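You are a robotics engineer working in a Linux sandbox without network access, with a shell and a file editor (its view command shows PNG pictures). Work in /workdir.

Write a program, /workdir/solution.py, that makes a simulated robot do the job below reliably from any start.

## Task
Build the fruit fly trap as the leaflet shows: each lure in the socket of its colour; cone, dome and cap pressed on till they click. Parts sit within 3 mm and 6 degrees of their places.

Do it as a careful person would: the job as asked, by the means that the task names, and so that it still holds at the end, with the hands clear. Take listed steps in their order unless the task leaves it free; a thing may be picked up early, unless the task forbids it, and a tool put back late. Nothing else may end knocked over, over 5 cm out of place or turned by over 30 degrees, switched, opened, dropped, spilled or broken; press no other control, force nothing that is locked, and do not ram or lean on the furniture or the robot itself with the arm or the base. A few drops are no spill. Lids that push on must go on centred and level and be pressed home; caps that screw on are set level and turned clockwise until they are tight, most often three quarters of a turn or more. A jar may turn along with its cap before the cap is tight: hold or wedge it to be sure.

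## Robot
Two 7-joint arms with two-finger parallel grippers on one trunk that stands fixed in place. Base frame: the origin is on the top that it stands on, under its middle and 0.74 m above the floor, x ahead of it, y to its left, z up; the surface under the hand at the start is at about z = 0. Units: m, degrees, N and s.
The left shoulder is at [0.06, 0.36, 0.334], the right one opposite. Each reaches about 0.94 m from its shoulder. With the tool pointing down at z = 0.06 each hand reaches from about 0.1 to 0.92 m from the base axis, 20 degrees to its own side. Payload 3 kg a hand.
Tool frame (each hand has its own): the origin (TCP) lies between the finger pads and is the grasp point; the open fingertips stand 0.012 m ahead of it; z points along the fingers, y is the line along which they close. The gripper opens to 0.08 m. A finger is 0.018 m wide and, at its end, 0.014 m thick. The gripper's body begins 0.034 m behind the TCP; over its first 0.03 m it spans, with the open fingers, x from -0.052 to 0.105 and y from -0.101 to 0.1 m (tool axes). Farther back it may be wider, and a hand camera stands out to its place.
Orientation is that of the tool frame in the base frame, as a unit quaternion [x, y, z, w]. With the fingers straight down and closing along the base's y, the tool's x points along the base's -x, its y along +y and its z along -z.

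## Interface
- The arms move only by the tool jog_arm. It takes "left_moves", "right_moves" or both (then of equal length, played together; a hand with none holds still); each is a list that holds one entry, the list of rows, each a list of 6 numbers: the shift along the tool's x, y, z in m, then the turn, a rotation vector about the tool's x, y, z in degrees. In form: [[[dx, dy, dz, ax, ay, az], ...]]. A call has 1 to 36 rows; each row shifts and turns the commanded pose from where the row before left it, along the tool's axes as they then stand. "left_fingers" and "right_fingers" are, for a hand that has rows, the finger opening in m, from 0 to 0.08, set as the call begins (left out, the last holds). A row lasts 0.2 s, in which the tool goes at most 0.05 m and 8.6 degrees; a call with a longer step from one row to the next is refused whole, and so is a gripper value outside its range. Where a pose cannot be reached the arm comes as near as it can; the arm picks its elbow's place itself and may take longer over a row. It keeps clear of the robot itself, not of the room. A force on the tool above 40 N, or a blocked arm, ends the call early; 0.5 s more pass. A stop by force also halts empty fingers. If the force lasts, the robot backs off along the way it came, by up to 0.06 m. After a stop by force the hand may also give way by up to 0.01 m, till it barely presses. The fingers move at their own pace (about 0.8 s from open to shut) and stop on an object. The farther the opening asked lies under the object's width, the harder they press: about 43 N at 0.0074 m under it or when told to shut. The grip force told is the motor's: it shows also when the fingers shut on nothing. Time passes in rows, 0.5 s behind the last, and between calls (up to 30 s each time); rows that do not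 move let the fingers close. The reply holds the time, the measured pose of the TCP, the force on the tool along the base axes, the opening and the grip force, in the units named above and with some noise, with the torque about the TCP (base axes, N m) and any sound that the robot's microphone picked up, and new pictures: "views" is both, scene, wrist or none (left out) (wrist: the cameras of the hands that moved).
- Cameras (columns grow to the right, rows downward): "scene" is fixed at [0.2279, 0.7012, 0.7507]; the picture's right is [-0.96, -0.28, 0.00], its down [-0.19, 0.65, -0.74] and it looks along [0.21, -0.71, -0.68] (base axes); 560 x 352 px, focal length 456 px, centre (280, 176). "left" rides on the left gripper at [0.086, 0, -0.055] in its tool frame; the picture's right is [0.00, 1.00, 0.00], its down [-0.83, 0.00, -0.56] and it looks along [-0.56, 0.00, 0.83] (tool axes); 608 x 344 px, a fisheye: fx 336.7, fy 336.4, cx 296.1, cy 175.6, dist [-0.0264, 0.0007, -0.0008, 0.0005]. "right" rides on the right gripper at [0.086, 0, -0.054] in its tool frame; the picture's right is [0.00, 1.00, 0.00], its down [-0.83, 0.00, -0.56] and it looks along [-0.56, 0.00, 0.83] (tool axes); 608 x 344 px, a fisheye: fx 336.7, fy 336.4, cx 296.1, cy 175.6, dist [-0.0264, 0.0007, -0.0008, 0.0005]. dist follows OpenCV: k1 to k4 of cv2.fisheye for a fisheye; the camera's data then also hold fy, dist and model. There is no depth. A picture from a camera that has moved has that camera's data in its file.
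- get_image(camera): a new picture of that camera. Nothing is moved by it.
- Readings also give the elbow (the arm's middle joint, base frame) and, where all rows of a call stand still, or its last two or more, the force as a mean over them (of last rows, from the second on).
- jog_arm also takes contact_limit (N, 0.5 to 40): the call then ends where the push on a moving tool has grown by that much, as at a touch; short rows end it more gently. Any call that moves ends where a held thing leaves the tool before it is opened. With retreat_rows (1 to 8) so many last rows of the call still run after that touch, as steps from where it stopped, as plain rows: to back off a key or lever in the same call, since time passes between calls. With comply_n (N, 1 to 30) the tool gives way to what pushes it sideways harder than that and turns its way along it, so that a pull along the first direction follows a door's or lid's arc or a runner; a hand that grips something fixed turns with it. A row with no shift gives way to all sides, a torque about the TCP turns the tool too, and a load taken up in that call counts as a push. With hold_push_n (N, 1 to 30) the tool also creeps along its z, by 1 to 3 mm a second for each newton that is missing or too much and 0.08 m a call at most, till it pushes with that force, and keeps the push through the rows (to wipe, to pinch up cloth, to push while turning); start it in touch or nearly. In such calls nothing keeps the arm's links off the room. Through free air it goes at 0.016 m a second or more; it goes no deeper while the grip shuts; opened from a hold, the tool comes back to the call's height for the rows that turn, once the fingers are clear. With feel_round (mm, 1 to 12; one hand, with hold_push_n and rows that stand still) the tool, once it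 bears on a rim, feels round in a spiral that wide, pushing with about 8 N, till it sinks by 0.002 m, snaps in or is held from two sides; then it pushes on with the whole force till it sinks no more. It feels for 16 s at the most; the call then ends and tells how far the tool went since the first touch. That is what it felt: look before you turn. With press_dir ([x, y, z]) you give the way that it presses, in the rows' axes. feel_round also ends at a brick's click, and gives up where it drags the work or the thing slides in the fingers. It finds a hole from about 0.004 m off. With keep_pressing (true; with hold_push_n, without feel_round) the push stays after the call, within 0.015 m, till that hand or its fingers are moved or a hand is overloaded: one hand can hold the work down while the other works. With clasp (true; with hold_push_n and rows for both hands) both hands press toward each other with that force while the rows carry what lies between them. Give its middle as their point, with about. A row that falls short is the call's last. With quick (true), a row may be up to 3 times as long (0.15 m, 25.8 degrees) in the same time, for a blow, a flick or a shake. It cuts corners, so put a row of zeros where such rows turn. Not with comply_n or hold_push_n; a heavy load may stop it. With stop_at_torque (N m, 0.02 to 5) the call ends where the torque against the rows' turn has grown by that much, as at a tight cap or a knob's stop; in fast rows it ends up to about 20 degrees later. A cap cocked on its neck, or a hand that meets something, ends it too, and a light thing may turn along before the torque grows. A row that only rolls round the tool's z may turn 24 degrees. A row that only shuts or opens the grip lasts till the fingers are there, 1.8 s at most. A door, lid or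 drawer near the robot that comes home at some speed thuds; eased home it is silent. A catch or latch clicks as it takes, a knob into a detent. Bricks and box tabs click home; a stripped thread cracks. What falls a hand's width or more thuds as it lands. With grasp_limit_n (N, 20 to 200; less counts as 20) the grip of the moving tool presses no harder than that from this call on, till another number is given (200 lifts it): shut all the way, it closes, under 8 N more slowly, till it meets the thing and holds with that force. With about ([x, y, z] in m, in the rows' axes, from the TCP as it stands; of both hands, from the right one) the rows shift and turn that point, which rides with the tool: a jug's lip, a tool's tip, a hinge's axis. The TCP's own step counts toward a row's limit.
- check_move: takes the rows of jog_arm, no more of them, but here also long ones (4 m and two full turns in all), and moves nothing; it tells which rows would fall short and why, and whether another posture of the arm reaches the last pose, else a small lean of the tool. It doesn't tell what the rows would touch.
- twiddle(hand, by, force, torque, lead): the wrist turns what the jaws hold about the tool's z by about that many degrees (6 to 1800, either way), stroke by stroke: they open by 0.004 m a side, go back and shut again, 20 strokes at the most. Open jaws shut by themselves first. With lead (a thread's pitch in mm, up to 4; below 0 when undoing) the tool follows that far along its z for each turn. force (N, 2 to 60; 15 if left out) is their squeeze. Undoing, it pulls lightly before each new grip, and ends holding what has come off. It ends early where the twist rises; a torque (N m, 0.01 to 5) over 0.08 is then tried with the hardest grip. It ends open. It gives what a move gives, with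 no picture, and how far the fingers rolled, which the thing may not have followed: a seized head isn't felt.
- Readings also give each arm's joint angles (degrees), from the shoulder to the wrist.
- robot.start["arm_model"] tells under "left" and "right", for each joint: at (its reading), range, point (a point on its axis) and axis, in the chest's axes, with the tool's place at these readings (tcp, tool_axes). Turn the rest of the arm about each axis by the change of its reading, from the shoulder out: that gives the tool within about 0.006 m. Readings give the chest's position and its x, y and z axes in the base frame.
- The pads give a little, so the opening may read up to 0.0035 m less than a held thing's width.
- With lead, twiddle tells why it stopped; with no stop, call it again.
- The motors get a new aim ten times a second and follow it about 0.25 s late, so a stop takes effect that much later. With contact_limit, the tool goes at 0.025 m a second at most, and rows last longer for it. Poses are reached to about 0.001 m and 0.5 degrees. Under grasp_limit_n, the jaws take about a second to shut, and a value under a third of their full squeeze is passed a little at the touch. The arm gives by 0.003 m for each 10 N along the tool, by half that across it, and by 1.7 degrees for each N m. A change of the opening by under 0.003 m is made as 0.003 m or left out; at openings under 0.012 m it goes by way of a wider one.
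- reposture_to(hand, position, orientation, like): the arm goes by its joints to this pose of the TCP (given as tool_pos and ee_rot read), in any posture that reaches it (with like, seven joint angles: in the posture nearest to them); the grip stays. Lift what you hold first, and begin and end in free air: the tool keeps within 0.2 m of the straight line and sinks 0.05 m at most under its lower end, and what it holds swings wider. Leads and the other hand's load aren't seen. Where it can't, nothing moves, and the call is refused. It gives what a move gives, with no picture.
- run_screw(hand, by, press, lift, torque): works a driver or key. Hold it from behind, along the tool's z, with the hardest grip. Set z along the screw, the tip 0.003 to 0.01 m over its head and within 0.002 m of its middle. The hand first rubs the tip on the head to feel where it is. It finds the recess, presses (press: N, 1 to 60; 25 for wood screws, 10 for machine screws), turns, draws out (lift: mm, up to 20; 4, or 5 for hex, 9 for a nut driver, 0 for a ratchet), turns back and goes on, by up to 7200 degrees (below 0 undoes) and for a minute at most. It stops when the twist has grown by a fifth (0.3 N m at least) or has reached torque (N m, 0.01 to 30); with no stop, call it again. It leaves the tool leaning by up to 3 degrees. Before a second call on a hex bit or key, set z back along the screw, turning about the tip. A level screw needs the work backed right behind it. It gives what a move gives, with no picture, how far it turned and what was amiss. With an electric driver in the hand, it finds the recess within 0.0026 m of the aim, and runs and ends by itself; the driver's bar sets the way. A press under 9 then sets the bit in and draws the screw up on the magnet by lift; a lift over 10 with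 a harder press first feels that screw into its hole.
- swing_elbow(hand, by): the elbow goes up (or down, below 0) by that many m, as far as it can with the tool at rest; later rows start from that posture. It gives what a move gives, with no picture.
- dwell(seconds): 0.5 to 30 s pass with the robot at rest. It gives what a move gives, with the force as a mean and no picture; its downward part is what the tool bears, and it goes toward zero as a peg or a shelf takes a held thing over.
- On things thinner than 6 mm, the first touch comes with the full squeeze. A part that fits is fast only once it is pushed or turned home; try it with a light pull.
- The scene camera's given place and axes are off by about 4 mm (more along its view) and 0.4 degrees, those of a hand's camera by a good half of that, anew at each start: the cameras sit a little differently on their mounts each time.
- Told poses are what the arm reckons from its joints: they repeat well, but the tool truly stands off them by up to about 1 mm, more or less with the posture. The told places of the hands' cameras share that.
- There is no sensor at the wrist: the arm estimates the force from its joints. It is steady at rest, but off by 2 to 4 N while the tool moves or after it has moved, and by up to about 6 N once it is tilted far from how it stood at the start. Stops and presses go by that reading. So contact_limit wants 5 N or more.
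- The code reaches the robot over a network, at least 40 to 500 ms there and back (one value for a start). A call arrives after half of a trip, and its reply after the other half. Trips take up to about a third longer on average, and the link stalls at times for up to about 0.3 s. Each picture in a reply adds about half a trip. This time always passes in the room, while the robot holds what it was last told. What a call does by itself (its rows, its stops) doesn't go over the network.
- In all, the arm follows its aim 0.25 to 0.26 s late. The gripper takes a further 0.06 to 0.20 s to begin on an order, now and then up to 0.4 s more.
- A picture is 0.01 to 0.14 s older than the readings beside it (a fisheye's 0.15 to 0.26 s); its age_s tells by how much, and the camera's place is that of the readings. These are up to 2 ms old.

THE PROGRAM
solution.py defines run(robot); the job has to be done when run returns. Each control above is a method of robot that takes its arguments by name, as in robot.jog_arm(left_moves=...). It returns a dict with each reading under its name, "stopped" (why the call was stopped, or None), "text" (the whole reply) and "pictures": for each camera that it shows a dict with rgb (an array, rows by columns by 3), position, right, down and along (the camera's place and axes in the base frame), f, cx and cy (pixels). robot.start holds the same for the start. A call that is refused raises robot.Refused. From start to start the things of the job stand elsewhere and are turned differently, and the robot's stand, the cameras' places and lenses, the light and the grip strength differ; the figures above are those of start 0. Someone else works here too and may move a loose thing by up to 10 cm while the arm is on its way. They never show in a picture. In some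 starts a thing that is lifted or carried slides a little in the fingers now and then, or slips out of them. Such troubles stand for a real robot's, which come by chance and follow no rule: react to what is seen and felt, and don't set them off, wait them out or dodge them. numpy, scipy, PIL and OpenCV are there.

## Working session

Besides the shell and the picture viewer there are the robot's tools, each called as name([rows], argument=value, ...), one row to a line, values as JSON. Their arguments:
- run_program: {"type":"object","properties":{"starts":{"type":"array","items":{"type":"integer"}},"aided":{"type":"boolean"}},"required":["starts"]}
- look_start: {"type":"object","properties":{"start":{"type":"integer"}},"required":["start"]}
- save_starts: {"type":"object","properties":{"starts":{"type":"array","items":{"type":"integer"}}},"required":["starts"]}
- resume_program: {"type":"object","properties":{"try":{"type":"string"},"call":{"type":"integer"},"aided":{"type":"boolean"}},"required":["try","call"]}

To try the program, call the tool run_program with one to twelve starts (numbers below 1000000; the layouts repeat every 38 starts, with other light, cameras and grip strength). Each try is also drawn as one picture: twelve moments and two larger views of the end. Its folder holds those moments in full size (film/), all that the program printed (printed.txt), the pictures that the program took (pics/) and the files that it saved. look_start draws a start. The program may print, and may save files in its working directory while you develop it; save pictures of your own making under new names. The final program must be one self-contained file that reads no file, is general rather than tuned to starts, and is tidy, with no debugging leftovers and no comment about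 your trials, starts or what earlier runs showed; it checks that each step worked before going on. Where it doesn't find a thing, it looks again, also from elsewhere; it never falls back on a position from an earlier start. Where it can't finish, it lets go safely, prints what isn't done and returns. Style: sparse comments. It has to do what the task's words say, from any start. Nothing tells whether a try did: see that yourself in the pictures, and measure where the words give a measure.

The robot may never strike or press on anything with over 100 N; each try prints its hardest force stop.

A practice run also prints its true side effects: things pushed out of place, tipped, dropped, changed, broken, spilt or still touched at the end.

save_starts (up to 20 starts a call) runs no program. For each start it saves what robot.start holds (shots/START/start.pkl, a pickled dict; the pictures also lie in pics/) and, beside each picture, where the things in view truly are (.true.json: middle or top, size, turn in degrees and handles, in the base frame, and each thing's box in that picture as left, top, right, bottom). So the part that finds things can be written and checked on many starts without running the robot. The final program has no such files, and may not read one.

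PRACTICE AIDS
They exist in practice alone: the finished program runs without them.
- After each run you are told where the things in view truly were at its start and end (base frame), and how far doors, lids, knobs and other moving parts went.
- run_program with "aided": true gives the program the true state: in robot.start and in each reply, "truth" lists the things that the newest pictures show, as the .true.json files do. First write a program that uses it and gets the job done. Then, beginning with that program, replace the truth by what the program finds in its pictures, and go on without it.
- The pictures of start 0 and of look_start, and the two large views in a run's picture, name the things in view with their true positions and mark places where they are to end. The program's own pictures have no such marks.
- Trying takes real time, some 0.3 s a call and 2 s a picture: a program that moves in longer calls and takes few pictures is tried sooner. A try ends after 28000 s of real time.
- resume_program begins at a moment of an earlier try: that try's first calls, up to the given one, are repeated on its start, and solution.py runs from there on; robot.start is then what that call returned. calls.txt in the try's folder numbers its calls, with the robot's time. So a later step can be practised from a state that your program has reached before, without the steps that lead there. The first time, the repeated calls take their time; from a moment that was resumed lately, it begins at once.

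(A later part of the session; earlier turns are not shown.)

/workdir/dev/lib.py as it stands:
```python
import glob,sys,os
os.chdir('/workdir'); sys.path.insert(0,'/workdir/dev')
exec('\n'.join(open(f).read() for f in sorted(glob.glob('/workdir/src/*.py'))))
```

```bash
cd /workdir && cat src/h_bench.py src/i_job.py
```

```text
# ---------------------------------------------------------------- what is on the table

ORDER = (CONE, *LURES, DOME, CAGE, WICK, CAP)
CLEAR_FIT, FAIR_FIT = 0.6, 0.45
# Until the table has been seen, all that may stand on it.
UNSEEN = [box([.62, 0, .13], [.22, .8, .14]), box([.4, 0, .06], [.5, .8, .06])]


class Bench:
    """Where the parts are, kept up to date from the pictures."""

    def __init__(self):
        self.loose, self.seated, self.boxes, self.leaflet = {}, [], UNSEEN, []

    def base(self):
        return TRAP if DOME in self.seated else BOWL

    def seat(self, name):
        return seat_of(name, self.loose[self.base()])

    def mark_seated(self, name):
        self.loose.pop(name, None)
        self.seated.append(name)
        if name == DOME:
            self.loose[TRAP] = self.loose.pop(BOWL)

    def things(self, *without):
        showing = [name for name in self.seated if DOME not in self.seated or SEAT[name] > SEAT[DOME]]
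        things = {**self.loose, **{name: self.seat(name) for name in showing}}
        return {name: pose for name, pose in things.items() if name not in without}

    def shade(self, views, name, held=()):
        """Marks in the views what other things hide."""
        things = [*self.things(name).items(), *held]
        clouds = [box_points(*b) for b in self.leaflet] + [cloud for thing in things for cloud in part_points(*thing)]
        for view in views:
            view.shade(clouds)
        return views

    def nearest(self, views, name):
        return self.shade(best_views(views, middle(name, self.loose[name]), 8), name)

    def survey(self, views):
        """Finds all that stands on the table, and how the cameras sit."""
        self.leaflet = find_leaflet(views)
        for names, rounds in (((BOWL, DOME, CAP, CAGE, WICK, RED, BLUE), 4), ((CONE, WHITE), 2)):
            for name in names:
                fit = seek(self.shade(views, name), name)
                if fit.score > .3:
                    self.loose[name] = fit.pose
            calibrate(views, self.loose, self.nearest, rounds)
        self.boxes = self.leaflet + find_racks(self.shade(views, None), self.loose)
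        for name in list(self.loose):
            if refine(self.nearest(views, name), name, self.loose[name], reaches=(4,)).score < FAIR_FIT:
                del self.loose[name]

    def confirm(self, name, views, held=()):
        """Finds the part again at or near its last place; tells whether it was found."""
        last, veiled = self.loose[name], DOME in dict(held)
        self.shade(views, name, () if veiled else held)
        fit = refine(views, RIM if veiled else name, last)
        if fit.score < CLEAR_FIT:
            found = seek(self.shade(views, name, held), name, square(middle(name, last), .14))
            if found.score > fit.score + .1:
                fit = found
        if fit.score < FAIR_FIT:
            return False
        self.loose[name] = fit.pose
        return True

    def sits(self, name, views):
        """Whether the views show the part down in its seat."""
        for view in views:
            view.shade([])
        fit = refine(views, name, self.seat(name), IN_SEAT, reaches=(10, 7, 5, 4))
        return fit.score > .35 and norm(fit.pose.foot - self.seat(name).foot) < .004

    def follow_others(self, view, name):
        """Notices other parts in the view that are no longer where they were."""
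        for part, pose in list(self.loose.items()):
            X = core_points(part, pose)[None]
            if part != name and self.shade([view], part)[0].find(X, COLOUR[part])[1].mean() > .9:
                if vote([view], "wood", X).mean() > .5:
                    found = seek([view], part, square(middle(part, pose), .14))
                    if found.score > CLEAR_FIT:
                        self.loose[part] = found.pose


# ---------------------------------------------------------------- the job

# Tool poses (x, y, yaw, pitch) from which the right hand sees its half of the table.
SURVEY = [(.30, -.16, -70, -10), (.30, -.56, -60, -12), (.37, -.36, 0, -8), (.32, -.06, 0, -8),
          (.36, -.1, 170, -10), (.40, -.36, -170, -10), (.34, -.56, 130, -10)]
SURVEY_HEIGHT = 0.34
CLICKING = (CONE, DOME, CAP)
LET_GO = {**dict.fromkeys(ORDER, 0.0), CAGE: .0035, WICK: .005}  # how far above its seat the fingers leave a part
CAUGHT = {**dict.fromkeys(ORDER, .009), CONE: .006, DOME: .0055, CAP: .012}  # stopped higher, it is on an edge
PROBES = [np.zeros(3)] + [radius * turn(UP, angle)[:, 0]
                          for radius, step in ((.0015, 60), (.003, 30)) for angle in range(0, 360, step)]
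TOUCH = 7  # N
LURE_HEAD = 0.0152  # a narrower grip is on a lure's shaft


class Stuck(Exception):
    """The job cannot be finished."""


class Setback(Exception):
    """A step went wrong and has to be planned anew."""


class Job:
    def __init__(self, robot):
        self.arms, self.bench, self.rng = Arms(robot), Bench(), np.random.default_rng(0)
        self.hand = None  # the hand at work; the other one is parked
        self.name, self.grip = None, None  # what it holds, and how
        self.shunned = {hand: [] for hand in HANDS}

    # Moving about

    def obstacles(self, hand, *without, parked=False):
        posture = PARKED if parked else self.arms.posture(other(hand))
        return Obstacles(self.bench.things(*without), self.bench.boxes, robot_spheres(other(hand), posture, .08),
                         self.shunned[hand])

    def load(self):
        return load_spheres(self.name, self.grip.held) if self.grip else None

    def held(self):
        return self.grip.held.into_base(*self.arms.pose(self.hand))

    def check_hold(self):
        if self.grip and abs(self.arms.opening(self.hand) - self.grip.width) > .006:
            self.grip = None
            raise Setback(f"the {self.name} left the fingers")

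    def travel(self, goal, hand=None):
        hand, barred = hand or self.hand, []
        for _ in range(6):
            start = self.arms.posture(hand)
            route = find_route(hand, self.obstacles(hand), start, goal, self.arms.opening(hand), self.load(),
                               self.rng, barred)
            for q in route or []:
                arrived = self.arms.hop(hand, q)
                if not arrived and self.grip:
                    self.arms.jog(hand, rest=4)
                self.check_hold()
                if not arrived:
                    barred.append((start, q))
                    break
                start = q
            else:
                if route:
                    return
        raise Setback(f"the {hand} arm found no way")

    def use(self, hand):
        if self.hand not in (hand, None):
            self.travel(PARKED)
        self.hand = hand

    # Looking

    def view_from(self, p, R):
        near = self.arms.posture(self.hand)[None]
        obstacles = self.obstacles(self.hand)
        (q,), (cost,) = best_postures(self.hand, obstacles, p[None], R[None], near, load=self.load())
        if cost > 25 or obstacles.hand_gap(p[None], R[None], .08, self.load())[0] < .02:
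            return []
        self.travel(q)
        return [self.arms.look(self.hand)]

    def sweep(self, hand, twist=0):
        self.use(hand)
        side = MIRROR[hand][1]
        return [view for x, y, yaw, pitch in SURVEY for view in self.view_from(
            np.array([x, y * side, SURVEY_HEIGHT]), hand_down(yaw * side + twist, pitch))]

    def survey(self):
        for hand in HANDS:
            self.arms.jog(hand, max(0, SURVEY_HEIGHT + .02 - self.arms.pose(hand)[0][2]) * UP, step=.04)
        self.travel(PARKED, "right")
        self.bench.survey(self.sweep("left") + self.sweep("right"))

    def search(self, name, spot=None):
        """Looks for a part from around the spot, then all over the table."""
        def found():
            fit = seek(self.bench.shade(views, name), name)
            if fit.score > CLEAR_FIT:
                self.bench.loose[name] = fit.pose
            return fit.score > CLEAR_FIT

        views = []
        if spot is not None:
            p = np.array([np.clip(spot[0], .27, .45), np.clip(spot[1], -.55, .55), .27])
            for yaw in (90, 0, -90, 180):
                views += self.view_from(p, hand_down(yaw, -12))
                if len(views) > 1 and found():
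                    return
        for twist in (0, 45, -45):
            for hand in (self.hand,) if self.grip else (self.hand, other(self.hand)):
                views += self.sweep(hand, twist)
                if found():
                    return
        raise Stuck(f"the {name} is nowhere to be seen")

    def sight(self, name, view):
        """Updates a part's place from the view, or searches for it; tells whether it was where it should be."""
        last = self.bench.loose[name]
        if not self.bench.confirm(name, [view], [(self.name, self.held())] if self.grip else []):
            self.search(name, last.foot)
            return False
        pose = self.bench.loose[name]
        return norm(pose.foot - last.foot) < .008 and angle_between(pose.axis, last.axis) < 10

    def check_grip(self):
        """Measures how the held part sits in the fingers; returns the view."""
        view = self.arms.look(self.hand)
        self.check_hold()
        view.shade([])
        tool = self.arms.pose(self.hand)
        self.grip.held = refine_held(view, self.name, self.held(), *tool).pose.into_tool(*tool)
        return view

    # Handling

    def pick(self, name, take):
        self.use(take.hand)
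        hand, arms, grip = self.hand, self.arms, take.grip
        self.travel(take.behind)
        view = arms.look(hand, fingers=grip.width + PICK_MARGIN)
        if not self.sight(name, view):
            return False
        self.bench.follow_others(view, name)
        p, R = grip.tool_near(self.bench.loose[name], take.R)
        if (not arms.can_reach(hand, (p, R), (p + LIFT * UP, R)) or arms.move(hand, p - .04 * R[:, 2], R)
                or arms.move(hand, p, step=.005, contact_limit=TOUCH + 1)):
            self.shunned[hand].append((p, R))
            arms.move(hand, p - HOVER * R[:, 2])
            raise Setback(f"the hand did not get down to the {name}")
        arms.jog(hand, rest=5, fingers=0, grasp_limit_n=25 if name == WICK else 200)
        view, pose = arms.look(hand), self.bench.loose[name]
        if abs(arms.opening(hand) - grip.width) > .005:
            self.let_go(grip.width + PICK_MARGIN)
            raise Setback(f"the fingers missed the {name}")
        if name in LURES and pose.axis[2] < .5 and arms.opening(hand) < LURE_HEAD < grip.width - .001:
            self.bench.loose[name] = Pose(pose.at(OUTLINE[name][-1, 1]), -pose.axis)
            self.let_go(grip.width + PICK_MARGIN)
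            raise Setback(f"the {name} lies the other way round")
        view.shade([])
        pose = refine([view], name, self.bench.loose.pop(name), JUST_GRASPED, pose.foot, (10, 7, 5, 4, 4)).pose
        self.name, self.grip = name, Grip(pose.into_tool(*arms.pose(hand)), arms.opening(hand))
        arms.jog(hand, LIFT * UP, step=.015)
        self.check_hold()
        return True

    def let_go(self, opening):
        self.grip = None
        self.arms.jog(self.hand, rest=3, fingers=opening)
        self.arms.jog(self.hand, -HOVER * self.arms.pose(self.hand)[1][:, 2], step=.015)

    def way_to(self, poses, height, margin):
        way, = reaches(self.hand, self.obstacles(self.hand), [self.grip], poses, height, margin,
                       near=self.arms.posture(self.hand))
        return way

    def line_up(self, pose):
        self.arms.move(self.hand, *self.grip.tool_near(pose, self.arms.pose(self.hand)[1]), step=.015)

    def steer(self, foot, step=.005):
        """Moves the held part's foot there unless it touches something; tells whether it did."""
        return self.arms.jog(self.hand, foot - self.held().foot, step=step, rest=2, contact_limit=TOUCH)

    def set_down(self, pose):
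        name = self.name
        way = self.way_to([raised(pose, .004)], LIFT / 2, RELEASE_MARGIN)
        if way.hand is None:
            raise Setback(f"the hand cannot set the {name} down there")
        self.travel(way.above)
        self.check_grip()
        self.line_up(raised(pose, .012))
        self.steer(pose.foot - .002 * UP, .0015)
        self.check_hold()
        self.bench.loose[name] = pose
        self.let_go(self.grip.width + PICK_MARGIN)
        self.sight(name, self.arms.look(self.hand))

    def put_away(self):
        """Leaves the held part on a free spot of the table."""
        spots = sorted(free_spots(self.obstacles(self.hand), self.name), key=lambda spot: norm(spot - self.held().foot))
        for lean, _ in sorted(SET_DOWN[self.name], key=lambda option: option[1]):
            for spot in spots:
                way = self.way_to(table_poses(self.name, spot, lean), LIFT, PICK_MARGIN)
                if way.hand:
                    return self.set_down(way.pose)
        raise Stuck(f"there is no room to set the {self.name} down")

    # Fitting a part

    def over_seat(self, height):
        return raised(self.bench.seat(self.name), height - SEAT[self.name])

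    def above_seat(self):
        return self.held().foot[2] - SEAT[self.name]

    def aim(self):
        """Brings the held part right over its seat, by sight of both."""
        name, arms = self.name, self.arms
        for _ in range(5):
            seat = self.over_seat(SEAT[name] + LET_GO[name] + .004)
            way = self.way_to([seat], OVER[name] - SEAT[name], RELEASE_MARGIN)
            if way.hand is None:
                raise Setback(f"the hand cannot bring the {name} to its seat")
            self.travel(way.above)
            before = self.held()
            if self.sight(self.bench.base(), self.check_grip()) and norm(self.held().foot - before.foot) < .005:
                down = self.grip.tool_near(self.over_seat(SEAT[name]), arms.pose(self.hand)[1])
                if arms.can_reach(self.hand, down):
                    return self.line_up(self.over_seat(OVER[name]))
                self.shunned[self.hand].append(down)
        raise Setback(f"the {name} could not be lined up with its seat")

    def probe(self, offset):
        """Lowers the part gently, a little off the aim; tells whether it got past the mouth of its seat."""
        name = self.name
        for gap in (.01, .006, .003):
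            self.steer(self.over_seat(MOUTH[name] + gap).foot + offset)
        self.steer(self.over_seat(SEAT[name] + LET_GO[name]).foot + offset, .002)
        self.check_hold()
        if self.above_seat() < CAUGHT[name]:
            return True
        self.arms.jog(self.hand, max(.004, MOUTH[name] + .01 - self.held().foot[2]) * UP, step=.005)
        return False

    def clicked(self):
        return any("snap" in sound or "click" in sound for sound in self.arms.sounds)

    def press(self, idle):
        """Pushes harder step by step until the part clicks or is down; tells whether it may be let go."""
        name, arms = self.name, self.arms
        for _ in range(28):
            home = self.clicked() if name in CLICKING else self.above_seat() < LET_GO[name] + .0015
            if home or arms.force(self.hand)[2] - idle > (35 if name in CLICKING else 12) or self.above_seat() < -.004:
                break
            if arms.jog(self.hand, -.0015 * UP, rest=2):
                break
        arms.jog(self.hand, max(0, arms.force(self.hand)[2] - idle) * GIVE * UP, rest=2)
        self.check_hold()
        return name not in CLICKING or self.clicked()

    def insert(self):
        name, arms, bench = self.name, self.arms, self.bench
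        for count in (1, 7, len(PROBES)):
            self.aim()
            arms.sounds.clear()
            idle = arms.force(self.hand)[2]
            if any(self.probe(offset) for offset in PROBES[:count]) and self.press(idle):
                break
            arms.jog(self.hand, (OVER[name] - self.held().foot[2]) * UP, step=.01)
        else:
            self.shunned[self.hand].append(self.grip.tool_near(bench.seat(name), arms.pose(self.hand)[1]))
            raise Setback(f"the {name} did not go home")
        bench.mark_seated(name)
        self.let_go(self.grip.width + RELEASE_MARGIN)
        view = arms.look(self.hand)
        self.sight(bench.base(), view)
        if name not in CLICKING and not bench.sits(name, [view]):
            bench.seated.remove(name)
            raise Setback(f"the {name} does not sit in its place")

    def advance(self, name):
        """Takes the part one step closer to its seat."""
        bench = self.bench
        if self.grip:
            self.put_away()
        for needed in (bench.base(), name):
            if needed not in bench.loose:
                self.search(needed, self.arms.pose(self.hand)[0])
        obstacles = {hand: self.obstacles(hand, name, parked=True) for hand in HANDS}
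        seat = raised(bench.seat(name), LET_GO[name] + .004)
        cost, take, leave = plan_move(name, bench.loose[name], seat, OVER[name] - SEAT[name], obstacles)
        if not np.isfinite(cost):
            raise Stuck(f"no hand can get at the {name}")
        if self.pick(name, take):
            self.set_down(leave.pose) if leave else self.insert()

    def build(self):
        self.survey()
        for name in ORDER:
            for _ in range(12):
                try:
                    self.advance(name)
                except Setback as setback:
                    print(f"Trying again: {setback}.")
                if name in self.bench.seated:
                    break
            else:
                raise Stuck(f"the {name} could not be fitted")

    def finish(self):
        """Sets down what is still held and takes the hand away."""
        with suppress(Setback, Stuck):
            if self.grip:
                self.put_away()
        if self.grip:
            self.steer(self.held().foot * [1, 1, 0])
            self.let_go(self.grip.width + PICK_MARGIN)
        with suppress(Setback):
            self.travel(PARKED, self.hand or "right")


def run(robot):
    job = Job(robot)
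    try:
        job.build()
    except (Setback, Stuck) as reason:
        missing = [name for name in ORDER if name not in job.bench.seated]
        print(f"Not fitted: {', '.join(missing)}, because {reason}.")
    job.finish()
```

```bash
cd /workdir && cat dev/hook.py dev/load.py dev/tplan.py dev/t12.py dev/t7.py; ls runs | tail; ls shots
```

```text
# ---- development logging
import pickle, time as _time
_NAMES = {'trap bowl':'bowl','black entry cone':'cone','clear dome':'dome','green wick cage':'cage','pink wick':'wick','green hanger cap':'cap','red lure':'red lure','white lure':'white lure','blue lure':'blue lure'}
_T={}; _S={'n':0,'pics':[],'tag':'','job':None}
def _mm(v): return np.round(np.array(v)*1000,1).tolist()
_print=print; _F=open('log.txt','w')
def print(*a): _print(*a); _print(*a,file=_F,flush=True)
def _log(*a): _print('[%d %.0f]'%(_S['n'],_S['job'].arms.reading['time']),*a,file=_F,flush=True)
_note=Arms.note
def note(self,r):
    _S['n']+=1
    for t in r.get('truth') or []:
        n=_NAMES.get(t['name'])
        if n:
            o=_T.get(n); _T[n]=t
            if o and norm(np.array(o['centre'])-t['centre'])>.004 and n!=_S['job'].name: _log('   TRUTH moved',n,o['centre'],t['centre'],t['tilt'])
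    x=_note(self,r)
    extra=[(l[:16] if 'as much as was asked' in l else l[:220]) for l in r['text'].split('\n') if not l.startswith(('left_','right_','chest','time','left joints','right joints','stops so far')) and 'picture' not in l and l.strip()]
    extra=[l for l in extra if not l.startswith(('stopped in row','heard: snap'))]
    if extra: _log('   ..',extra)
    if r.get('pictures'):
        j=_S['job']
        for h,pic in r['pictures'].items():
            _S['pics'].append(dict(n=_S['n'],tag=_S['tag'],cam=h,pic={**pic,'rgb':cv2.imencode('.png',pic['rgb'])[1]},read={k:v for k,v in r.items() if k!='pictures'},mount=self.mounts[h].copy(),name=j.name,
               held=(j.grip.held.foot,j.grip.held.axis) if j.grip else None,loose={n:(p.foot,p.axis,p.yaw) for n,p in j.bench.loose.items()},seated=list(j.bench.seated)))
    return x
Arms.note=note
def _err(n,pose):
    t=_T.get(BOWL if n==TRAP else n)
    if not t: return ''
    c=pose.at(t['size'][2]/2 if t['tilt']<5 else BULK[n][-1][3]/2)
    return 'err %s tilt %d/%.1f'%(_mm(c-t['centre']),t['tilt'],angle_between(pose.axis,UP))+(' yaw %.1f'%((pose.yaw-t['yaw']+180)%360-180) if n==BOWL else '')
def _wrap(cls,f,after=None,before=None):
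    g=getattr(cls,f)
    def w(self,*a,**k):
        old=_S['tag']
        if cls is Job: _S['tag']=f
        if before: before(self,*a)
        try: r=g(self,*a,**k)
        finally: _S['tag']=old
        if after: after(self,r,*a)
        return r
    setattr(cls,f,w)
_refine=refine
def refine(v,n,*a,**k):
    f=_refine(v,n,*a,**k); _S['score']=f.score; return f
_seek=seek
def seek(v,n,*a,**k):
    f=_seek(v,n,*a,**k)
    if _S['tag']!='survey': _log('   seek',n,len(v),'%.2f'%f.score,f.pose.foot.round(3),f.pose.axis.round(2),_err(n,f.pose))
    return f
_wrap(Job,'survey',lambda j,r:_log('survey',{h:_mm(m) for h,m in j.arms.mounts.items()},'boxes',len(j.bench.boxes),'missing',[n for n in (BOWL,)+ORDER if n not in j.bench.loose],'; '.join(n+' '+_err(n,p) for n,p in j.bench.loose.items() if _T.get(n) and norm(middle(n,p)[:2]-_T[n]['centre'][:2])>.002)))
_wrap(Bench,'confirm',lambda b,r,n,*a:_log('  confirm',n,r,'%.2f'%_S['score'],b.loose[n].foot.round(4),_err(n,b.loose[n])))
_wrap(Job,'pick',before=lambda j,n,t:_log('=== pick',n,t.hand,'pitch %.0f cost %.1f'%(t.grip.pitch(),t.cost)))
_rh=refine_held
def refine_held(v,n,pose,p,R):
    f=_rh(v,n,pose,p,R); j=_S['job']
    _log('  held w %.1f'%(j.arms.opening(j.hand)*1000),_err(n,pose),'| seen %.2f'%f.score,'d',_mm(f.pose.foot-pose.foot),'%.1f'%angle_between(f.pose.axis,pose.axis),_err(n,f.pose))
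    return f
_wrap(Bench,'sits',lambda b,r,n,*a:r or _log('  NOT SITTING',n,'%.2f'%_S['score']))
_wrap(Job,'search',before=lambda j,n,*a:_log('search',n))
_wrap(Job,'set_down',before=lambda j,p,*a:_log('set_down',p.foot.round(3),p.axis.round(2)))
_wrap(Job,'aim'); _wrap(Job,'insert',lambda j,r:_log('  done',j.name,[(_T[n]['centre'],_T[n]['tilt'],_T[n]['foot_top_z']) for n in (j.name,BOWL) if n in _T]))
_jog=Arms.jog
_S['trace']=[]
def jog(self,hand,*a,**k):
    r=_jog(self,hand,*a,**k); j=_S['job']
    if j.grip and _S['tag'] in('probe','press'): _S['trace'].append('%.1f%s F%.0f%s'%(j.above_seat()*1000,_mm((j.held().foot-j.bench.seat(j.name).foot)[:2]),self.force(hand)[2],'!'*r))
    return r
Arms.jog=jog
def _tr(k):
    def f(j,r,*a): _log('    ',k,r,' '.join(_S['trace']).replace(', ',',')); _S['trace'].clear()
    return f
_wrap(Job,'probe',_tr('probe')); _wrap(Job,'press',_tr('press'))
_hop=Arms.hop
def hop(self,hand,q,splits=2):
    if splits<2: _log('   split hop',splits)
    r=_hop(self,hand,q,splits)
    if not r: _log('   hop failed',splits)
    return r
Arms.hop=hop
_cr=Arms.can_reach
def can_reach(self,*a):
    r=_cr(self,*a); _S['n']+=1
    if not r: _log('   CANNOT REACH')
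    return r
Arms.can_reach=can_reach
_init=Job.__init__
def init(self,robot): _init(self,robot); _S['job']=self
Job.__init__=init
_run=run
def run(robot):
    try: _run(robot)
    finally:
        for d in _S['pics']: pass
        pickle.dump(_S['pics'],open('pics.pkl','wb')); _log('end cpu %.0f'%_time.process_time())
exec(open('/workdir/dev/lib.py').read())
from data import *
def rd_q(r,h): return np.radians(READING_SIGN*np.array(r[h+'_joint angles'])+READING_ZERO)
def rd_pose(r,h): return np.array(r[h+'_tool_pos']), Rotation.from_quat(r[h+'_ee_rot']).as_matrix()
FEET=np.array([(0.06,s*.36,z,r) for s in (-1,1) for z,r in ((.03,.074),(.1,.062))]+[(0,0,.03,.05),(0,0,.07,.05)]+[(*POST.at(t),.02) for t in np.arange(0,.5,.025)])
def mkview(pic,r,h,mount):
    o='left' if h=='right' else 'right'; C,Rr=robot_spheres(o,rd_q(r,o),.08)
    own=LINK_OF<=4
    sph=(np.vstack([C,link_centres(h,rd_q(r,h))[0][own],FEET[:,:3]]),np.r_[Rr,LINK_BALLS[own,3],FEET[:,3]])
    return View(pic,mount,sph,finger_points(*rd_pose(r,h),r[h+'_grip_width']))
def load_survey(f):
    D,T=survey(f); M={h:np.zeros(6) for h in HANDS}
    return [mkview(d['pic'],d['read'],d['cam'],M[d['cam']]) for d in D if d['cam']!='scene'],T,M
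def load_shot(f,mount=None):
    d=pickle.load(open(f,'rb')); r=d['read']; h=min(HANDS,key=lambda h:norm(d['pic']['position']-np.array(r[h+'_tool_pos'])))
    return mkview(d['pic'],r,h,np.zeros(6) if mount is None else mount[h]),{NAMES.get(t['name']):t for t in r.get('truth') or []},h,r
View.rgb=property(lambda v: np.exp(v.maps["tone"]/MAP_STEPS)-40)
PAL=dict(wood=(40,70,110),yellow=(0,255,255),black=(255,0,160),pale=(255,255,255),green=(0,255,0),pink=(200,120,255),red=(0,0,255),blue=(255,80,0))
def classim(v):
    im=sum(v.maps[c][...,None]/MAP_STEPS*np.array(PAL[c]) for c in PAL); im[v.depth<8]*=.5; return im.astype(np.uint8)
def sheet(ims,cols,out='/tmp/m1.png',sc=1):
    ims=[cv2.resize(i,None,fx=sc,fy=sc,interpolation=cv2.INTER_AREA) for i in ims]
    while len(ims)%cols: ims.append(ims[0]*0)
    cv2.imwrite(out,np.vstack([np.hstack(ims[i:i+cols]) for i in range(0,len(ims),cols)]))
def tpose(t):
    return Pose(np.array(t['centre'])-UP*t['size'][2]/2,yaw=t['yaw'])
def overlay(v,name,pose,reach=4,zoom=3,half=None):
    X,out,off,hit,cn=match(v,name,pose,reach); X,out,off,hit=(a[cn>.5] for a in (X,out,off,hit)); c=v.project(middle(name,pose)); uv=v.project(X)
    if half is None: half=int(np.abs(uv-c).max()+12) if len(uv) else 40
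    z=300/(2*half); A=np.array([[z,0,150-z*c[0]],[0,z,150-z*c[1]]]); im=cv2.warpAffine(np.clip(v.rgb[:,:,::-1]*1.3,0,255).astype(np.uint8),A,(300,300),flags=cv2.INTER_CUBIC)
    px=norm(X-v.p)/v.focal[0]; uv2=v.project(X+(px*off)[:,None]*out)
    for a,b,h in zip(uv,uv2,hit):
        a=(a-c)*z+150; b=(b-c)*z+150
        if h: cv2.line(im,tuple(a.round().astype(int)),tuple(b.round().astype(int)),(0,0,255),1)
        cv2.circle(im,tuple(a.round().astype(int)),1,(255,255,0) if h else (255,0,255),-1)
    return im[::-1,::-1].copy()
def shader(parts):
    def shade(views,name):
        near=best_views(views,middle(name,parts[name]),8)
        for v in near: v.shade([c for n,p in parts.items() if n!=name and not(n==BOWL and norm(p.foot-parts[name].foot)<.07) for c in part_points(n,p)])
        return near
    return shade
PARTS=(BOWL,DOME,CAP,CAGE,CONE,WICK,RED,WHITE,BLUE)
def load_pics(run):
    D=pickle.load(open(f'/workdir/runs/{run}/pics.pkl','rb'))
    for d in D: d['pic']['rgb']=cv2.imdecode(d['pic']['rgb'],1)
    return D
def view_of(d,mount=None): return mkview(d['pic'],d['read'],d['cam'],d['mount'] if mount is None else mount)
def truth_of(d): return {NAMES.get(t['name']):t for t in d['read'].get('truth') or []}
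def bench_of(d):
    b=Bench(); b.loose={n:Pose(*p) for n,p in d['loose'].items()}; b.seated=d['seated']; return b
def held_of(d): return {d["name"]:Pose(*d["held"]).into_base(*rd_pose(d["read"],d["cam"]))} if d["held"] else {}
def draw(v,name,pose,reach=4,im=None,z=2):
    if im is None: im=cv2.resize(np.clip(v.rgb[:,:,::-1]*1.3,0,255).astype(np.uint8),None,fx=z,fy=z,interpolation=cv2.INTER_CUBIC)
    X,out,off,hit,cn=match(v,name,pose,reach); uv=v.project(X); px=norm(X-v.p)/v.focal[0]; uv2=v.project(X+(px*off)[:,None]*out)
    for a,b,h,c in zip((uv+.5)*z-.5,(uv2+.5)*z-.5,hit,cn):
        if h: cv2.line(im,tuple(a.round().astype(int)),tuple(b.round().astype(int)),(0,0,255),1)
        cv2.circle(im,tuple(a.round().astype(int)),1,(255,255,0) if h else (255,0,255) if c>.5 else (90,90,90),-1)
    return im
exec(open('/workdir/dev/load.py').read())
from truth import truth
import time
def leaflet_boxes(t):
    flat=turn(UP,t['yaw']+90); foot=np.array([*t['centre'][:2],0])+flat@[-.0965,0,0]; face=flat@turn([0,1,0],LEAFLET_LEAN); W=LEAFLET_HALF_WIDTH
    return [box(foot+face@[.012,0,.161],[.015,W+.004,.166],face),box(foot+flat@[.1,0,0],[.1,W+.006,.004],flat),box(foot+flat@[.15,0,.045],[.05,W+.004,.045],flat),box(foot+flat@[.175,0,.11],[.025,W+.004,.11],flat)]
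def layout(s):
    T={NAMES.get(n):t for n,t in truth(s).items()}
    return {n:tpose(T[n]) for n in PARTS if n in T}, leaflet_boxes(T['leaflet']) if 'leaflet' in T else []
def obst(P,B,n): return {h:Obstacles({m:p for m,p in P.items() if m!=n},B,robot_spheres(HANDS[h=='left'],PARKED,.08)) for h in HANDS}
if __name__=='__main__':
  for s in map(int,sys.argv[1:]):
    P,B=layout(s); out=[]; t=time.time()
    if BOWL not in P: print(s,'no bowl'); continue
    bowl=P[BOWL]
    for n in (CONE,RED,WHITE,BLUE,DOME,CAGE,WICK,CAP):
        seat=seat_of(n,bowl); rs=raised(seat,LET_GO[n]+.004)
        if n in P:
            txt=n[:4]
            for k in range(4):
                c,take,leave=plan_move(n,P[n],rs,OVER[n]-SEAT[n],obst(P,B,n))
                if take is None or not np.isfinite(c): txt+=' FAIL%s'%P[n].foot[:2]; break
                txt+=' %s%d:%.0f'%(take.hand[0],round(take.grip.pitch()),c)
                if leave is None: break
                P[n]=leave.pose; txt+='>'
            out.append(txt)
        P[n]=seat
    print(s,bowl.foot[:2],'%.0fs'%(time.time()-t),' | '.join(out),flush=True)
exec(open('/workdir/dev/load.py').read())
from tplan import layout,obst
P,B=layout(1); ob=obst(P,B,RED); ob={h:o for h,o in ob.items()}
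P[CONE]=seat_of(CONE,P[BOWL]); ob=obst(P,B,RED)
G=grips(RED,P[RED],PITCHES)
for g in G:
    p,R=g.tool_at(P[RED],SPINS)
    for h in HANDS:
        gaps=np.min([ob[h].hand_gap(p+s,R,g.width+PICK_MARGIN) for s in (0,-.02*R[:,:,2],.03*UP,.06*UP)],0); i=gaps.argmax()
        chain,cost=posture_along(h,ob[h],p,R,[-HOVER*R[:,:,2],LIFT*UP])
        print(round(g.pitch()),h,'gap %.3f'%gaps[i],SPINS[i],cost[i].round(1),'ok',[(s,round(a,3),round(c,1)) for s,a,c in zip(SPINS,gaps,cost) if a>-.003 and np.isfinite(c)])
exec(open('/workdir/dev/load.py').read())
run=sys.argv[1]; ns=list(map(int,sys.argv[2:]))
D=load_pics(run)
ims=[np.clip(d['pic']['rgb'][:,:,::-1]*1.2,0,255).astype(np.uint8) for d in D if d['n'] in ns]
sheet(ims,3)
011_start24
011_start3
011_start4
011_start6
011_start8
011_start9
012_start1
013_start8
014_start8
015_start1
0
1
10
11
12
13
14
15
16
17
18
19
2
20
21
22
23
24
25
26
27
28
29
3
30
31
32
33
34
35
36
37
4
5
6
7
8
9
```

run_program(starts=[7,8,22,24,0,6], aided=true)

```text
start 7: the program ran to its end; ended at 425 s after 251 calls; force stops 0; side effects: none; picture: runs/016_start7/film.png
truly, at the start (base frame, m): trap bowl middle [0.237, -0.015, 0.024], turned -170.0 degrees; red lure middle [0.372, -0.073, 0.032], turned 145.0 degrees; white lure middle [0.381, 0.132, 0.032], turned -84.0 degrees; blue lure middle [0.365, 0.341, 0.032], turned -132.0 degrees; green wick cage middle [0.426, -0.434, 0.027], turned -38.0 degrees; pink wick middle [0.212, -0.183, 0.03], turned 131.0 degrees; black entry cone middle [0.429, -0.016, 0.015], turned -42.0 degrees; clear dome middle [0.373, -0.209, 0.054], turned 176.0 degrees; green hanger cap middle [0.285, -0.344, 0.028], turned 41.0 degrees; leaflet middle [0.607, 0.174, 0.133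], turned -92.0 degrees
truly, at the end (base frame, m): trap bowl middle [0.237, -0.016, 0.024], turned -170.0 degrees; red lure middle [0.244, -0.056, 0.036], turned 41.0 degrees; white lure middle [0.267, 0.009, 0.036], turned -24.0 degrees; blue lure middle [0.199, -0.003, 0.036], turned -147.0 degrees; green wick cage middle [0.237, -0.017, 0.133], turned 90.0 degrees; black entry cone middle [0.237, -0.016, 0.049], turned 4.0 degrees; clear dome middle [0.237, -0.016, 0.094], turned -121.0 degrees; green hanger cap middle [0.237, -0.016, 0.168], turned 99.0 degrees
Trying again: the fingers missed the dome.

start 8: the program ran to its end; ended at 586 s after 318 calls; force stops 0; side effects: none; picture: runs/016_start8/film.png
truly, at the start (base frame, m): trap bowl middle [0.463, -0.235, 0.024], turned 85.0 degrees; red lure middle [0.428, 0.253, 0.032], turned 162.0 degrees; white lure middle [0.362, 0.391, 0.032], turned -61.0 degrees; blue lure middle [0.333, 0.05, 0.032], turned -122.0 degrees; green wick cage middle [0.253, -0.406, 0.027], turned -79.0 degrees; pink wick middle [0.394, -0.108, 0.03], turned -84.0 degrees; clear dome middle [0.107, -0.199, 0.054], turned -41.0 degrees; green hanger cap middle [0.391, 0.049, 0.028], turned -88.0 degrees; leaflet middle [0.621, 0.225, 0.133], turned -97.0 degrees
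truly, at the end (base frame, m): trap bowl middle [0.468, -0.235, 0.024], turned 85.0 degrees; red lure middle [0.428, -0.232, 0.036], turned 177.0 degrees; white lure middle [0.485, -0.272, 0.036], turned 45.0 degrees; green wick cage middle [0.468, -0.236, 0.133], turned -64.0 degrees; pink wick middle [0.467, -0.236, 0.14], turned -83.0 degrees; black entry cone middle [0.468, -0.235, 0.049], turned 175.0 degrees; clear dome middle [0.468, -0.235, 0.094], turned -26.0 degrees; green hanger cap middle [0.391, 0.049, 0.028], turned -88.0 degrees
Trying again: the wick does not sit in its place.
Not fitted: wick, cap, because the wick is nowhere to be seen.

start 22: the program ran to its end; ended at 377 s after 234 calls; force stops 0; side effects: none; picture: runs/016_start22/film.png
truly, at the start (base frame, m): trap bowl middle [0.221, 0.095, 0.024], turned 140.0 degrees; red lure middle [0.44, 0.203, 0.032], turned 133.0 degrees; green wick cage middle [0.216, -0.288, 0.027], turned 49.0 degrees; pink wick middle [0.454, -0.198, 0.03], turned -60.0 degrees; black entry cone middle [0.507, 0.234, 0.015], turned 54.0 degrees; clear dome middle [0.325, -0.149, 0.054], turned -122.0 degrees; green hanger cap middle [0.461, 0.018, 0.028], turned 127.0 degrees; leaflet middle [0.665, 0.206, 0.133], turned -87.0 degrees
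truly, at the end (base frame, m): trap bowl middle [0.222, 0.095, 0.024], turned 140.0 degrees; red lure middle [0.195, 0.065, 0.036], turned -152.0 degrees; white lure middle [0.261, 0.088, 0.036], turned 17.0 degrees; blue lure middle [0.208, 0.133, 0.036], turned -124.0 degrees; green wick cage middle [0.222, 0.095, 0.133], turned -42.0 degrees; black entry cone middle [0.222, 0.095, 0.049], turned 84.0 degrees; clear dome middle [0.222, 0.095, 0.094], turned -137.0 degrees; green hanger cap middle [0.222, 0.095, 0.168], turned 127.0 degrees

start 24: the program ran to its end; ended at 397 s after 236 calls; force stops 0; side effects: none; picture: runs/016_start24/film.png
truly, at the start (base frame, m): trap bowl middle [0.196, 0.052, 0.024], turned -68.0 degrees; red lure middle [0.292, 0.176, 0.032], turned 104.0 degrees; white lure middle [0.389, 0.172, 0.032], turned -16.0 degrees; blue lure middle [0.2, 0.27, 0.032], turned 61.0 degrees; green wick cage middle [0.473, -0.211, 0.027], turned 64.0 degrees; pink wick middle [0.342, -0.191, 0.03], turned -44.0 degrees; black entry cone middle [0.377, -0.018, 0.015], turned -116.0 degrees; clear dome middle [0.213, -0.217, 0.054], turned -166.0 degrees; green hanger cap middle [0.457, 0.023, 0.028], turned 18.0 degrees; leaflet middle [0.618, 0.14, 0.133], turned -89.0 degrees
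truly, at the end (base frame, m): trap bowl middle [0.197, 0.054, 0.024], turned -68.0 degrees; red lure middle [0.235, 0.069, 0.036], turned 134.0 degrees; white lure middle [0.166, 0.079, 0.036], turned -60.0 degrees; blue lure middle [0.192, 0.014, 0.036], turned 165.0 degrees; green wick cage middle [0.198, 0.054, 0.133], turned -177.0 degrees; pink wick middle [0.197, 0.055, 0.14], turned 0.0 degrees; black entry cone middle [0.197, 0.054, 0.049], turned -177.0 degrees; clear dome middle [0.197, 0.054, 0.094], turned -137.0 degrees; green hanger cap middle [0.197, 0.054, 0.168], turned 78.0 degrees

start 0: the program ran to its end; ended at 461 s after 230 calls; force stops 0; side effects: none; picture: runs/016_start0/film.png
truly, at the start (base frame, m): trap bowl middle [0.255, 0.109, 0.024], turned 33.0 degrees; red lure middle [0.134, 0.248, 0.032], turned -21.0 degrees; white lure middle [0.39, 0.163, 0.032], turned 127.0 degrees; blue lure middle [0.46, 0.259, 0.032], turned -71.0 degrees; green wick cage middle [0.173, -0.271, 0.027], turned -40.0 degrees; pink wick middle [0.292, -0.267, 0.03], turned -176.0 degrees; black entry cone middle [0.45, 0.074, 0.015], turned 170.0 degrees; clear dome middle [0.265, -0.1, 0.054], turned -121.0 degrees; green hanger cap middle [0.429, -0.105, 0.028], turned -72.0 degrees; leaflet middle [0.659, 0.142, 0.133], turned -94.0 degrees
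truly, at the end (base frame, m): trap bowl middle [0.259, 0.104, 0.024], turned 32.0 degrees; red lure middle [0.238, 0.138, 0.036], turned 38.0 degrees; white lure middle [0.24, 0.069, 0.036], turned 126.0 degrees; blue lure middle [0.299, 0.106, 0.036], turned -131.0 degrees; green wick cage middle [0.259, 0.104, 0.133], turned -70.0 degrees; black entry cone middle [0.259, 0.104, 0.049], turned 139.0 degrees; clear dome middle [0.259, 0.104, 0.094], turned -61.0 degrees; green hanger cap middle [0.259, 0.104, 0.168], turned -12.0 degrees

start 6: the program ran to its end; ended at 459 s after 263 calls; force stops 0; side effects: none; picture: runs/016_start6/film.png
truly, at the start (base frame, m): trap bowl middle [0.184, 0.143, 0.024], turned 168.0 degrees; red lure middle [0.168, 0.282, 0.032], turned 117.0 degrees; white lure middle [0.409, 0.15, 0.032], turned -82.0 degrees; blue lure middle [0.167, 0.421, 0.032], turned 27.0 degrees; green wick cage middle [0.273, -0.384, 0.027], turned 122.0 degrees; pink wick middle [0.369, 0.047, 0.03], turned -94.0 degrees; black entry cone middle [0.368, 0.429, 0.015], turned 129.0 degrees; clear dome middle [0.254, -0.069, 0.054], turned 84.0 degrees; green hanger cap middle [0.332, 0.164, 0.028], turned -132.0 degrees; leaflet middle [0.628, 0.313, 0.133], turned -91.0 degrees
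truly, at the end (base frame, m): trap bowl middle [0.189, 0.146, 0.024], turned 168.0 degrees; red lure middle [0.18, 0.107, 0.036], turned 177.0 degrees; white lure middle [0.227, 0.159, 0.036], turned -53.0 degrees; blue lure middle [0.159, 0.173, 0.036], turned -93.0 degrees; green wick cage middle [0.189, 0.146, 0.133], turned 45.0 degrees; pink wick middle [0.269, 0.156, 0.01], turned -165.0 degrees; black entry cone middle [0.189, 0.146, 0.049], turned 84.0 degrees; clear dome middle [0.189, 0.146, 0.094], turned -6.0 degrees; green hanger cap middle [0.332, 0.164, 0.028], turned -132.0 degrees
Trying again: the wick left the fingers.
Not fitted: wick, cap, because no hand can get at the wick.
```

```bash
cd /workdir && cat runs/016_start8/log.txt | cut -c1-400
```

```text
[32 59] survey {'left': [2.0, 0.7, 4.5, -2.9, -0.9, -0.3], 'right': [0.1, 0.1, -0.1, -1.0, -0.5, 1.6]} boxes 12 missing [] 
[32 59] === pick cone right pitch 0 cost 0.2
[35 76]   confirm cone True 0.84 [0.2546 0.1473 0.    ] err [0.6, 0.3, 0.0] tilt 0/0.0
[44 88]   held w 37.0 err [0.7, -0.5, -0.5] tilt 0/0.1 | seen 0.54 d [0.2, -0.1, 1.5] 0.1 err [0.9, -0.6, 1.0] tilt 0/0.1
[44 88]   confirm bowl True 0.85 [ 0.4635 -0.2348  0.    ] err [0.5, 0.2, 0.0] tilt 0/0.0 yaw 0.3
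[51 96]      probe False 20.7[-0.0,0.1] F1 16.6[0.3,0.1] F1 14.5[0.2,0.0] F1 11.0[0.7,0.0] F0! 20.5[0.1,-0.3] F-0
[55 101]   held w 37.0 err [-0.3, -0.8, 1.7] tilt 1/0.2 | seen 0.60 d [-0.4, -0.1, -0.0] 0.0 err [-0.7, -0.8, 1.7] tilt 1/0.2
[55 101]   confirm bowl True 0.83 [ 0.4634 -0.2344  0.    ] err [0.4, -0.4, 0.0] tilt 0/0.0 yaw 0.5
[62 110]      probe False 21.2[0.4,-0.8] F0 16.8[-0.5,0.4] F1 14.1[0.5,-0.0] F0 10.5[0.4,0.4] F0! 21.1[0.6,0.2] F-2
[67 116]      probe False 20.6[1.5,0.5] F-2 17.2[1.7,-0.6] F-1 14.4[1.4,0.6] F-0 10.0[1.5,0.5] F-0! 22.2[1.3,0.4] F-0
[71 122]      probe True 20.0[0.9,1.3] F-0 17.1[0.5,1.2] F0 14.8[0.5,1.6] F0 3.4[1.7,1.7] F2!
[77 129]      press True 2.9[1.9,1.7] F4 2.7[1.9,1.4] F7 2.0[2.2,1.6] F10 1.9[2.3,1.6] F13 0.9[1.8,1.5] F14 0.9[1.8,1.4] F3
[80 133]   confirm bowl True 0.86 [ 0.4658 -0.2322  0.    ] err [-0.2, -0.2, 0.0] tilt 0/0.0 yaw -0.1
[80 133]   done cone [([0.466, -0.232, 0.049], 0, [0.034, 0.064]), ([0.466, -0.232, 0.024], 0, [0.0, 0.048])]
[80 133] === pick red lure left pitch 0 cost 0.2
[83 143]   confirm red lure True 0.85 [0.4287 0.2524 0.    ] err [0.7, -0.6, 0.0] tilt 0/0.0
[92 156]   held w 15.9 err [-0.0, -0.6, 0.1] tilt 1/0.3 | seen 0.76 d [-0.1, 0.2, -0.1] 0.3 err [-0.0, -0.5, -0.0] tilt 1/0.3
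[92 156]   confirm bowl True 0.85 [ 0.4656 -0.2329  0.    ] err [-0.4, -0.9, 0.0] tilt 0/0.0 yaw 0.2
[98 166]      probe True 31.1[0.5,-0.7] F-1 26.9[-0.1,-0.1] F-2 23.8[0.0,-0.0] F-2 -0.1[0.1,-0.1] F-0
[99 167]      press True -0.1[0.1,-0.1] F-0
[102 171]   confirm bowl True 0.85 [ 0.466  -0.2337  0.    ] err [-0.0, -0.7, 0.0] tilt 0/0.0 yaw 0.6
[102 171]   done red lure [([0.426, -0.23, 0.036], 0, [0.004, 0.068]), ([0.466, -0.233, 0.024], 0, [0.0, 0.048])]
[102 171] === pick white lure left pitch -12 cost 0.4
[105 178]   confirm white lure True 0.82 [0.3626 0.3908 0.    ] err [0.6, -0.2, 0.0] tilt 0/0.0
[114 193]   held w 16.3 err [0.8, -0.2, 0.6] tilt 1/0.3 | seen 0.75 d [-0.7, 0.3, 0.2] 0.6 err [0.5, -0.1, 0.8] tilt 1/0.8
[114 193]   confirm bowl True 0.88 [ 0.466  -0.2329  0.    ] err [-0.0, 0.1, 0.0] tilt 0/0.0 yaw 0.6
[120 203]      probe True 30.5[0.2,0.5] F1 26.8[0.2,0.1] F-0 23.9[0.5,0.3] F0 0.6[-1.1,-0.5] F1
[121 204]      press True 0.7[-1.0,-0.6] F1
[124 208]   confirm bowl True 0.80 [ 0.4659 -0.2331  0.    ] err [-0.1, -0.1, 0.0] tilt 0/0.0 yaw -0.7
[124 208]   done white lure [([0.483, -0.269, 0.036], 0, [0.004, 0.068]), ([0.466, -0.233, 0.024], 0, [0.0, 0.048])]
[124 208] === pick blue lure right pitch 0 cost 0.2
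[129 221]   confirm blue lure True 0.88 [0.3341 0.05   0.    ] err [1.1, -0.0, 0.0] tilt 0/0.0
[138 235]   held w 16.3 err [-0.7, -0.4, 0.1] tilt 0/0.3 | seen 0.84 d [0.7, 0.9, 0.1] 0.8 err [-0.2, 0.0, 0.2] tilt 0/0.7
[138 235]   confirm bowl True 0.88 [ 0.466 -0.233  0.   ] err [-0.0, 0.0, 0.0] tilt 0/0.0 yaw -0.1
[144 245]      probe True 30.1[-0.7,0.5] F1 27.0[0.2,0.2] F0 24.4[0.1,0.2] F-0 0.1[-0.2,-0.0] F3
[145 246]      press True 0.1[-0.3,-0.0] F1
[148 250]   confirm bowl True 0.83 [ 0.4659 -0.2335  0.    ] err [-0.1, -0.5, 0.0] tilt 0/0.0 yaw -0.2
[148 250]   done blue lure [([0.488, -0.2, 0.036], 0, [0.004, 0.068]), ([0.466, -0.233, 0.024], 0, [0.0, 0.048])]
[148 250] === pick dome left pitch -24 cost 1.2
[152 261]   confirm dome True 0.65 [ 0.1065 -0.2001  0.    ] err [-0.5, -1.1, 0.0] tilt 0/0.0
[161 275]   held w 47.4 err [-0.1, -1.3, 0.0] tilt 0/0.1 | seen 0.49 d [0.1, 0.6, 0.2] 0.3 err [-0.0, -1.0, 0.2] tilt 0/0.3
[161 275]   confirm bowl True 0.69 [ 0.4656 -0.2344  0.    ] err [-0.4, -1.4, 0.0] tilt 0/0.0 yaw -0.2
[167 283]      probe True 18.9[0.2,-0.8] F-2 13.9[-0.1,0.3] F-2 11.3[0.1,-0.8] F-1 1.8[0.7,0.3] F3
[175 293]      press True 1.8[0.8,0.0] F5 1.7[0.8,0.1] F8 1.7[0.9,-0.1] F11 1.6[0.9,-0.2] F13 1.6[0.7,-0.3] F16 1.3[1.0,-1.1] F18 0.2[1.4,-1.0] F20 0.2[1.3,-1.0] F8
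[178 297]   confirm trap True 0.71 [ 0.4666 -0.2341  0.    ] err [-0.4, -1.1, 0.0] tilt 0/0.0
[178 297]   done dome [([0.467, -0.233, 0.094], 0, [0.04, 0.148]), ([0.467, -0.233, 0.024], 0, [0.0, 0.048])]
[178 297] === pick cage left pitch 24 cost 1.5
[181 304]   confirm cage True 0.89 [ 0.2528 -0.406   0.    ] err [-0.2, -0.0, 0.0] tilt 0/0.0
[190 317]   held w 37.4 err [-0.2, 0.3, -0.3] tilt 0/0.8 | seen 0.66 d [-0.5, 0.1, 0.0] 0.3 err [-0.5, 0.4, -0.3] tilt 0/0.7
[190 317]   confirm trap True 0.80 [ 0.4658 -0.2335  0.    ] err [-1.2, -0.5, 0.0] tilt 0/0.0
[196 327]      probe True 51.6[-0.3,-0.2] F-0 48.1[-0.3,-0.0] F0 45.3[-0.2,-0.1] F-0 3.6[0.4,0.5] F-1
[197 328]      press True 3.6[0.4,0.5] F-1
[200 332]   confirm trap True 0.94 [ 0.4673 -0.2351  0.    ] err [-0.7, -0.1, 0.0] tilt 0/0.0
[200 332]   done cage [([0.468, -0.236, 0.133], 0, [0.106, 0.16]), ([0.468, -0.235, 0.024], 0, [0.0, 0.048])]
[200 332] === pick wick left pitch 0 cost 0.2
[203 341]   confirm wick True 0.86 [ 0.394  -0.1092  0.    ] err [-0.0, -1.2, 0.0] tilt 0/0.0
[212 355]   held w 17.4 err [-0.2, 0.8, 0.2] tilt 2/0.6 | seen 0.56 d [0.4, -0.4, 0.0] 0.5 err [-0.1, 0.3, 0.3] tilt 2/1.0
[212 355]   confirm trap True 0.85 [ 0.4674 -0.2357  0.    ] err [-0.6, -0.7, 0.0] tilt 0/0.0
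[218 366]      probe True 60.0[-0.4,0.2] F-0 56.1[-0.5,0.2] F-0 53.1[0.9,-0.5] F-0 5.5[-0.7,-0.8] F-1
[219 368]      press True 5.5[-0.7,-0.8] F-1
[222 371]   confirm trap True 0.85 [ 0.4676 -0.2357  0.    ] err [-0.4, -0.7, 0.0] tilt 0/0.0
[222 371]   NOT SITTING wick 0.34
Trying again: the wick does not sit in its place.
[222 371] search wick
[226 383]    seek wick 2 0.00 [0. 0. 0.] [0. 0. 1.] err [-467.0, 236.0, -110.0] tilt 0/0.0
[228 387]    seek wick 3 0.00 [0. 0. 0.] [0. 0. 1.] err [-467.0, 236.0, -110.0] tilt 0/0.0
[230 391]    seek wick 4 0.00 [0. 0. 0.] [0. 0. 1.] err [-467.0, 236.0, -110.0] tilt 0/0.0
[244 420]    seek wick 11 0.08 [ 0.658 -0.468  0.01 ] [-0.96  0.28  0.  ] err [161.9, -223.9, -129.9] tilt 0/90.0
[259 450]    seek wick 18 0.00 [0. 0. 0.] [0. 0. 1.] err [-467.0, 236.0, -110.0] tilt 0/0.0
[273 480]    seek wick 25 0.00 [0. 0. 0.] [0. 0. 1.] err [-467.0, 236.0, -110.0] tilt 0/0.0
[288 516]    seek wick 32 0.00 [0. 0. 0.] [0. 0. 1.] err [-467.0, 236.0, -110.0] tilt 0/0.0
[302 545]    seek wick 39 0.00 [0. 0. 0.] [0. 0. 1.] err [-467.0, 236.0, -110.0] tilt 0/0.0
[317 582]    seek wick 46 0.00 [0. 0. 0.] [0. 0. 1.] err [-467.0, 236.0, -110.0] tilt 0/0.0
Not fitted: wick, cap, because the wick is nowhere to be seen.
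[318 586] end cpu 29
```

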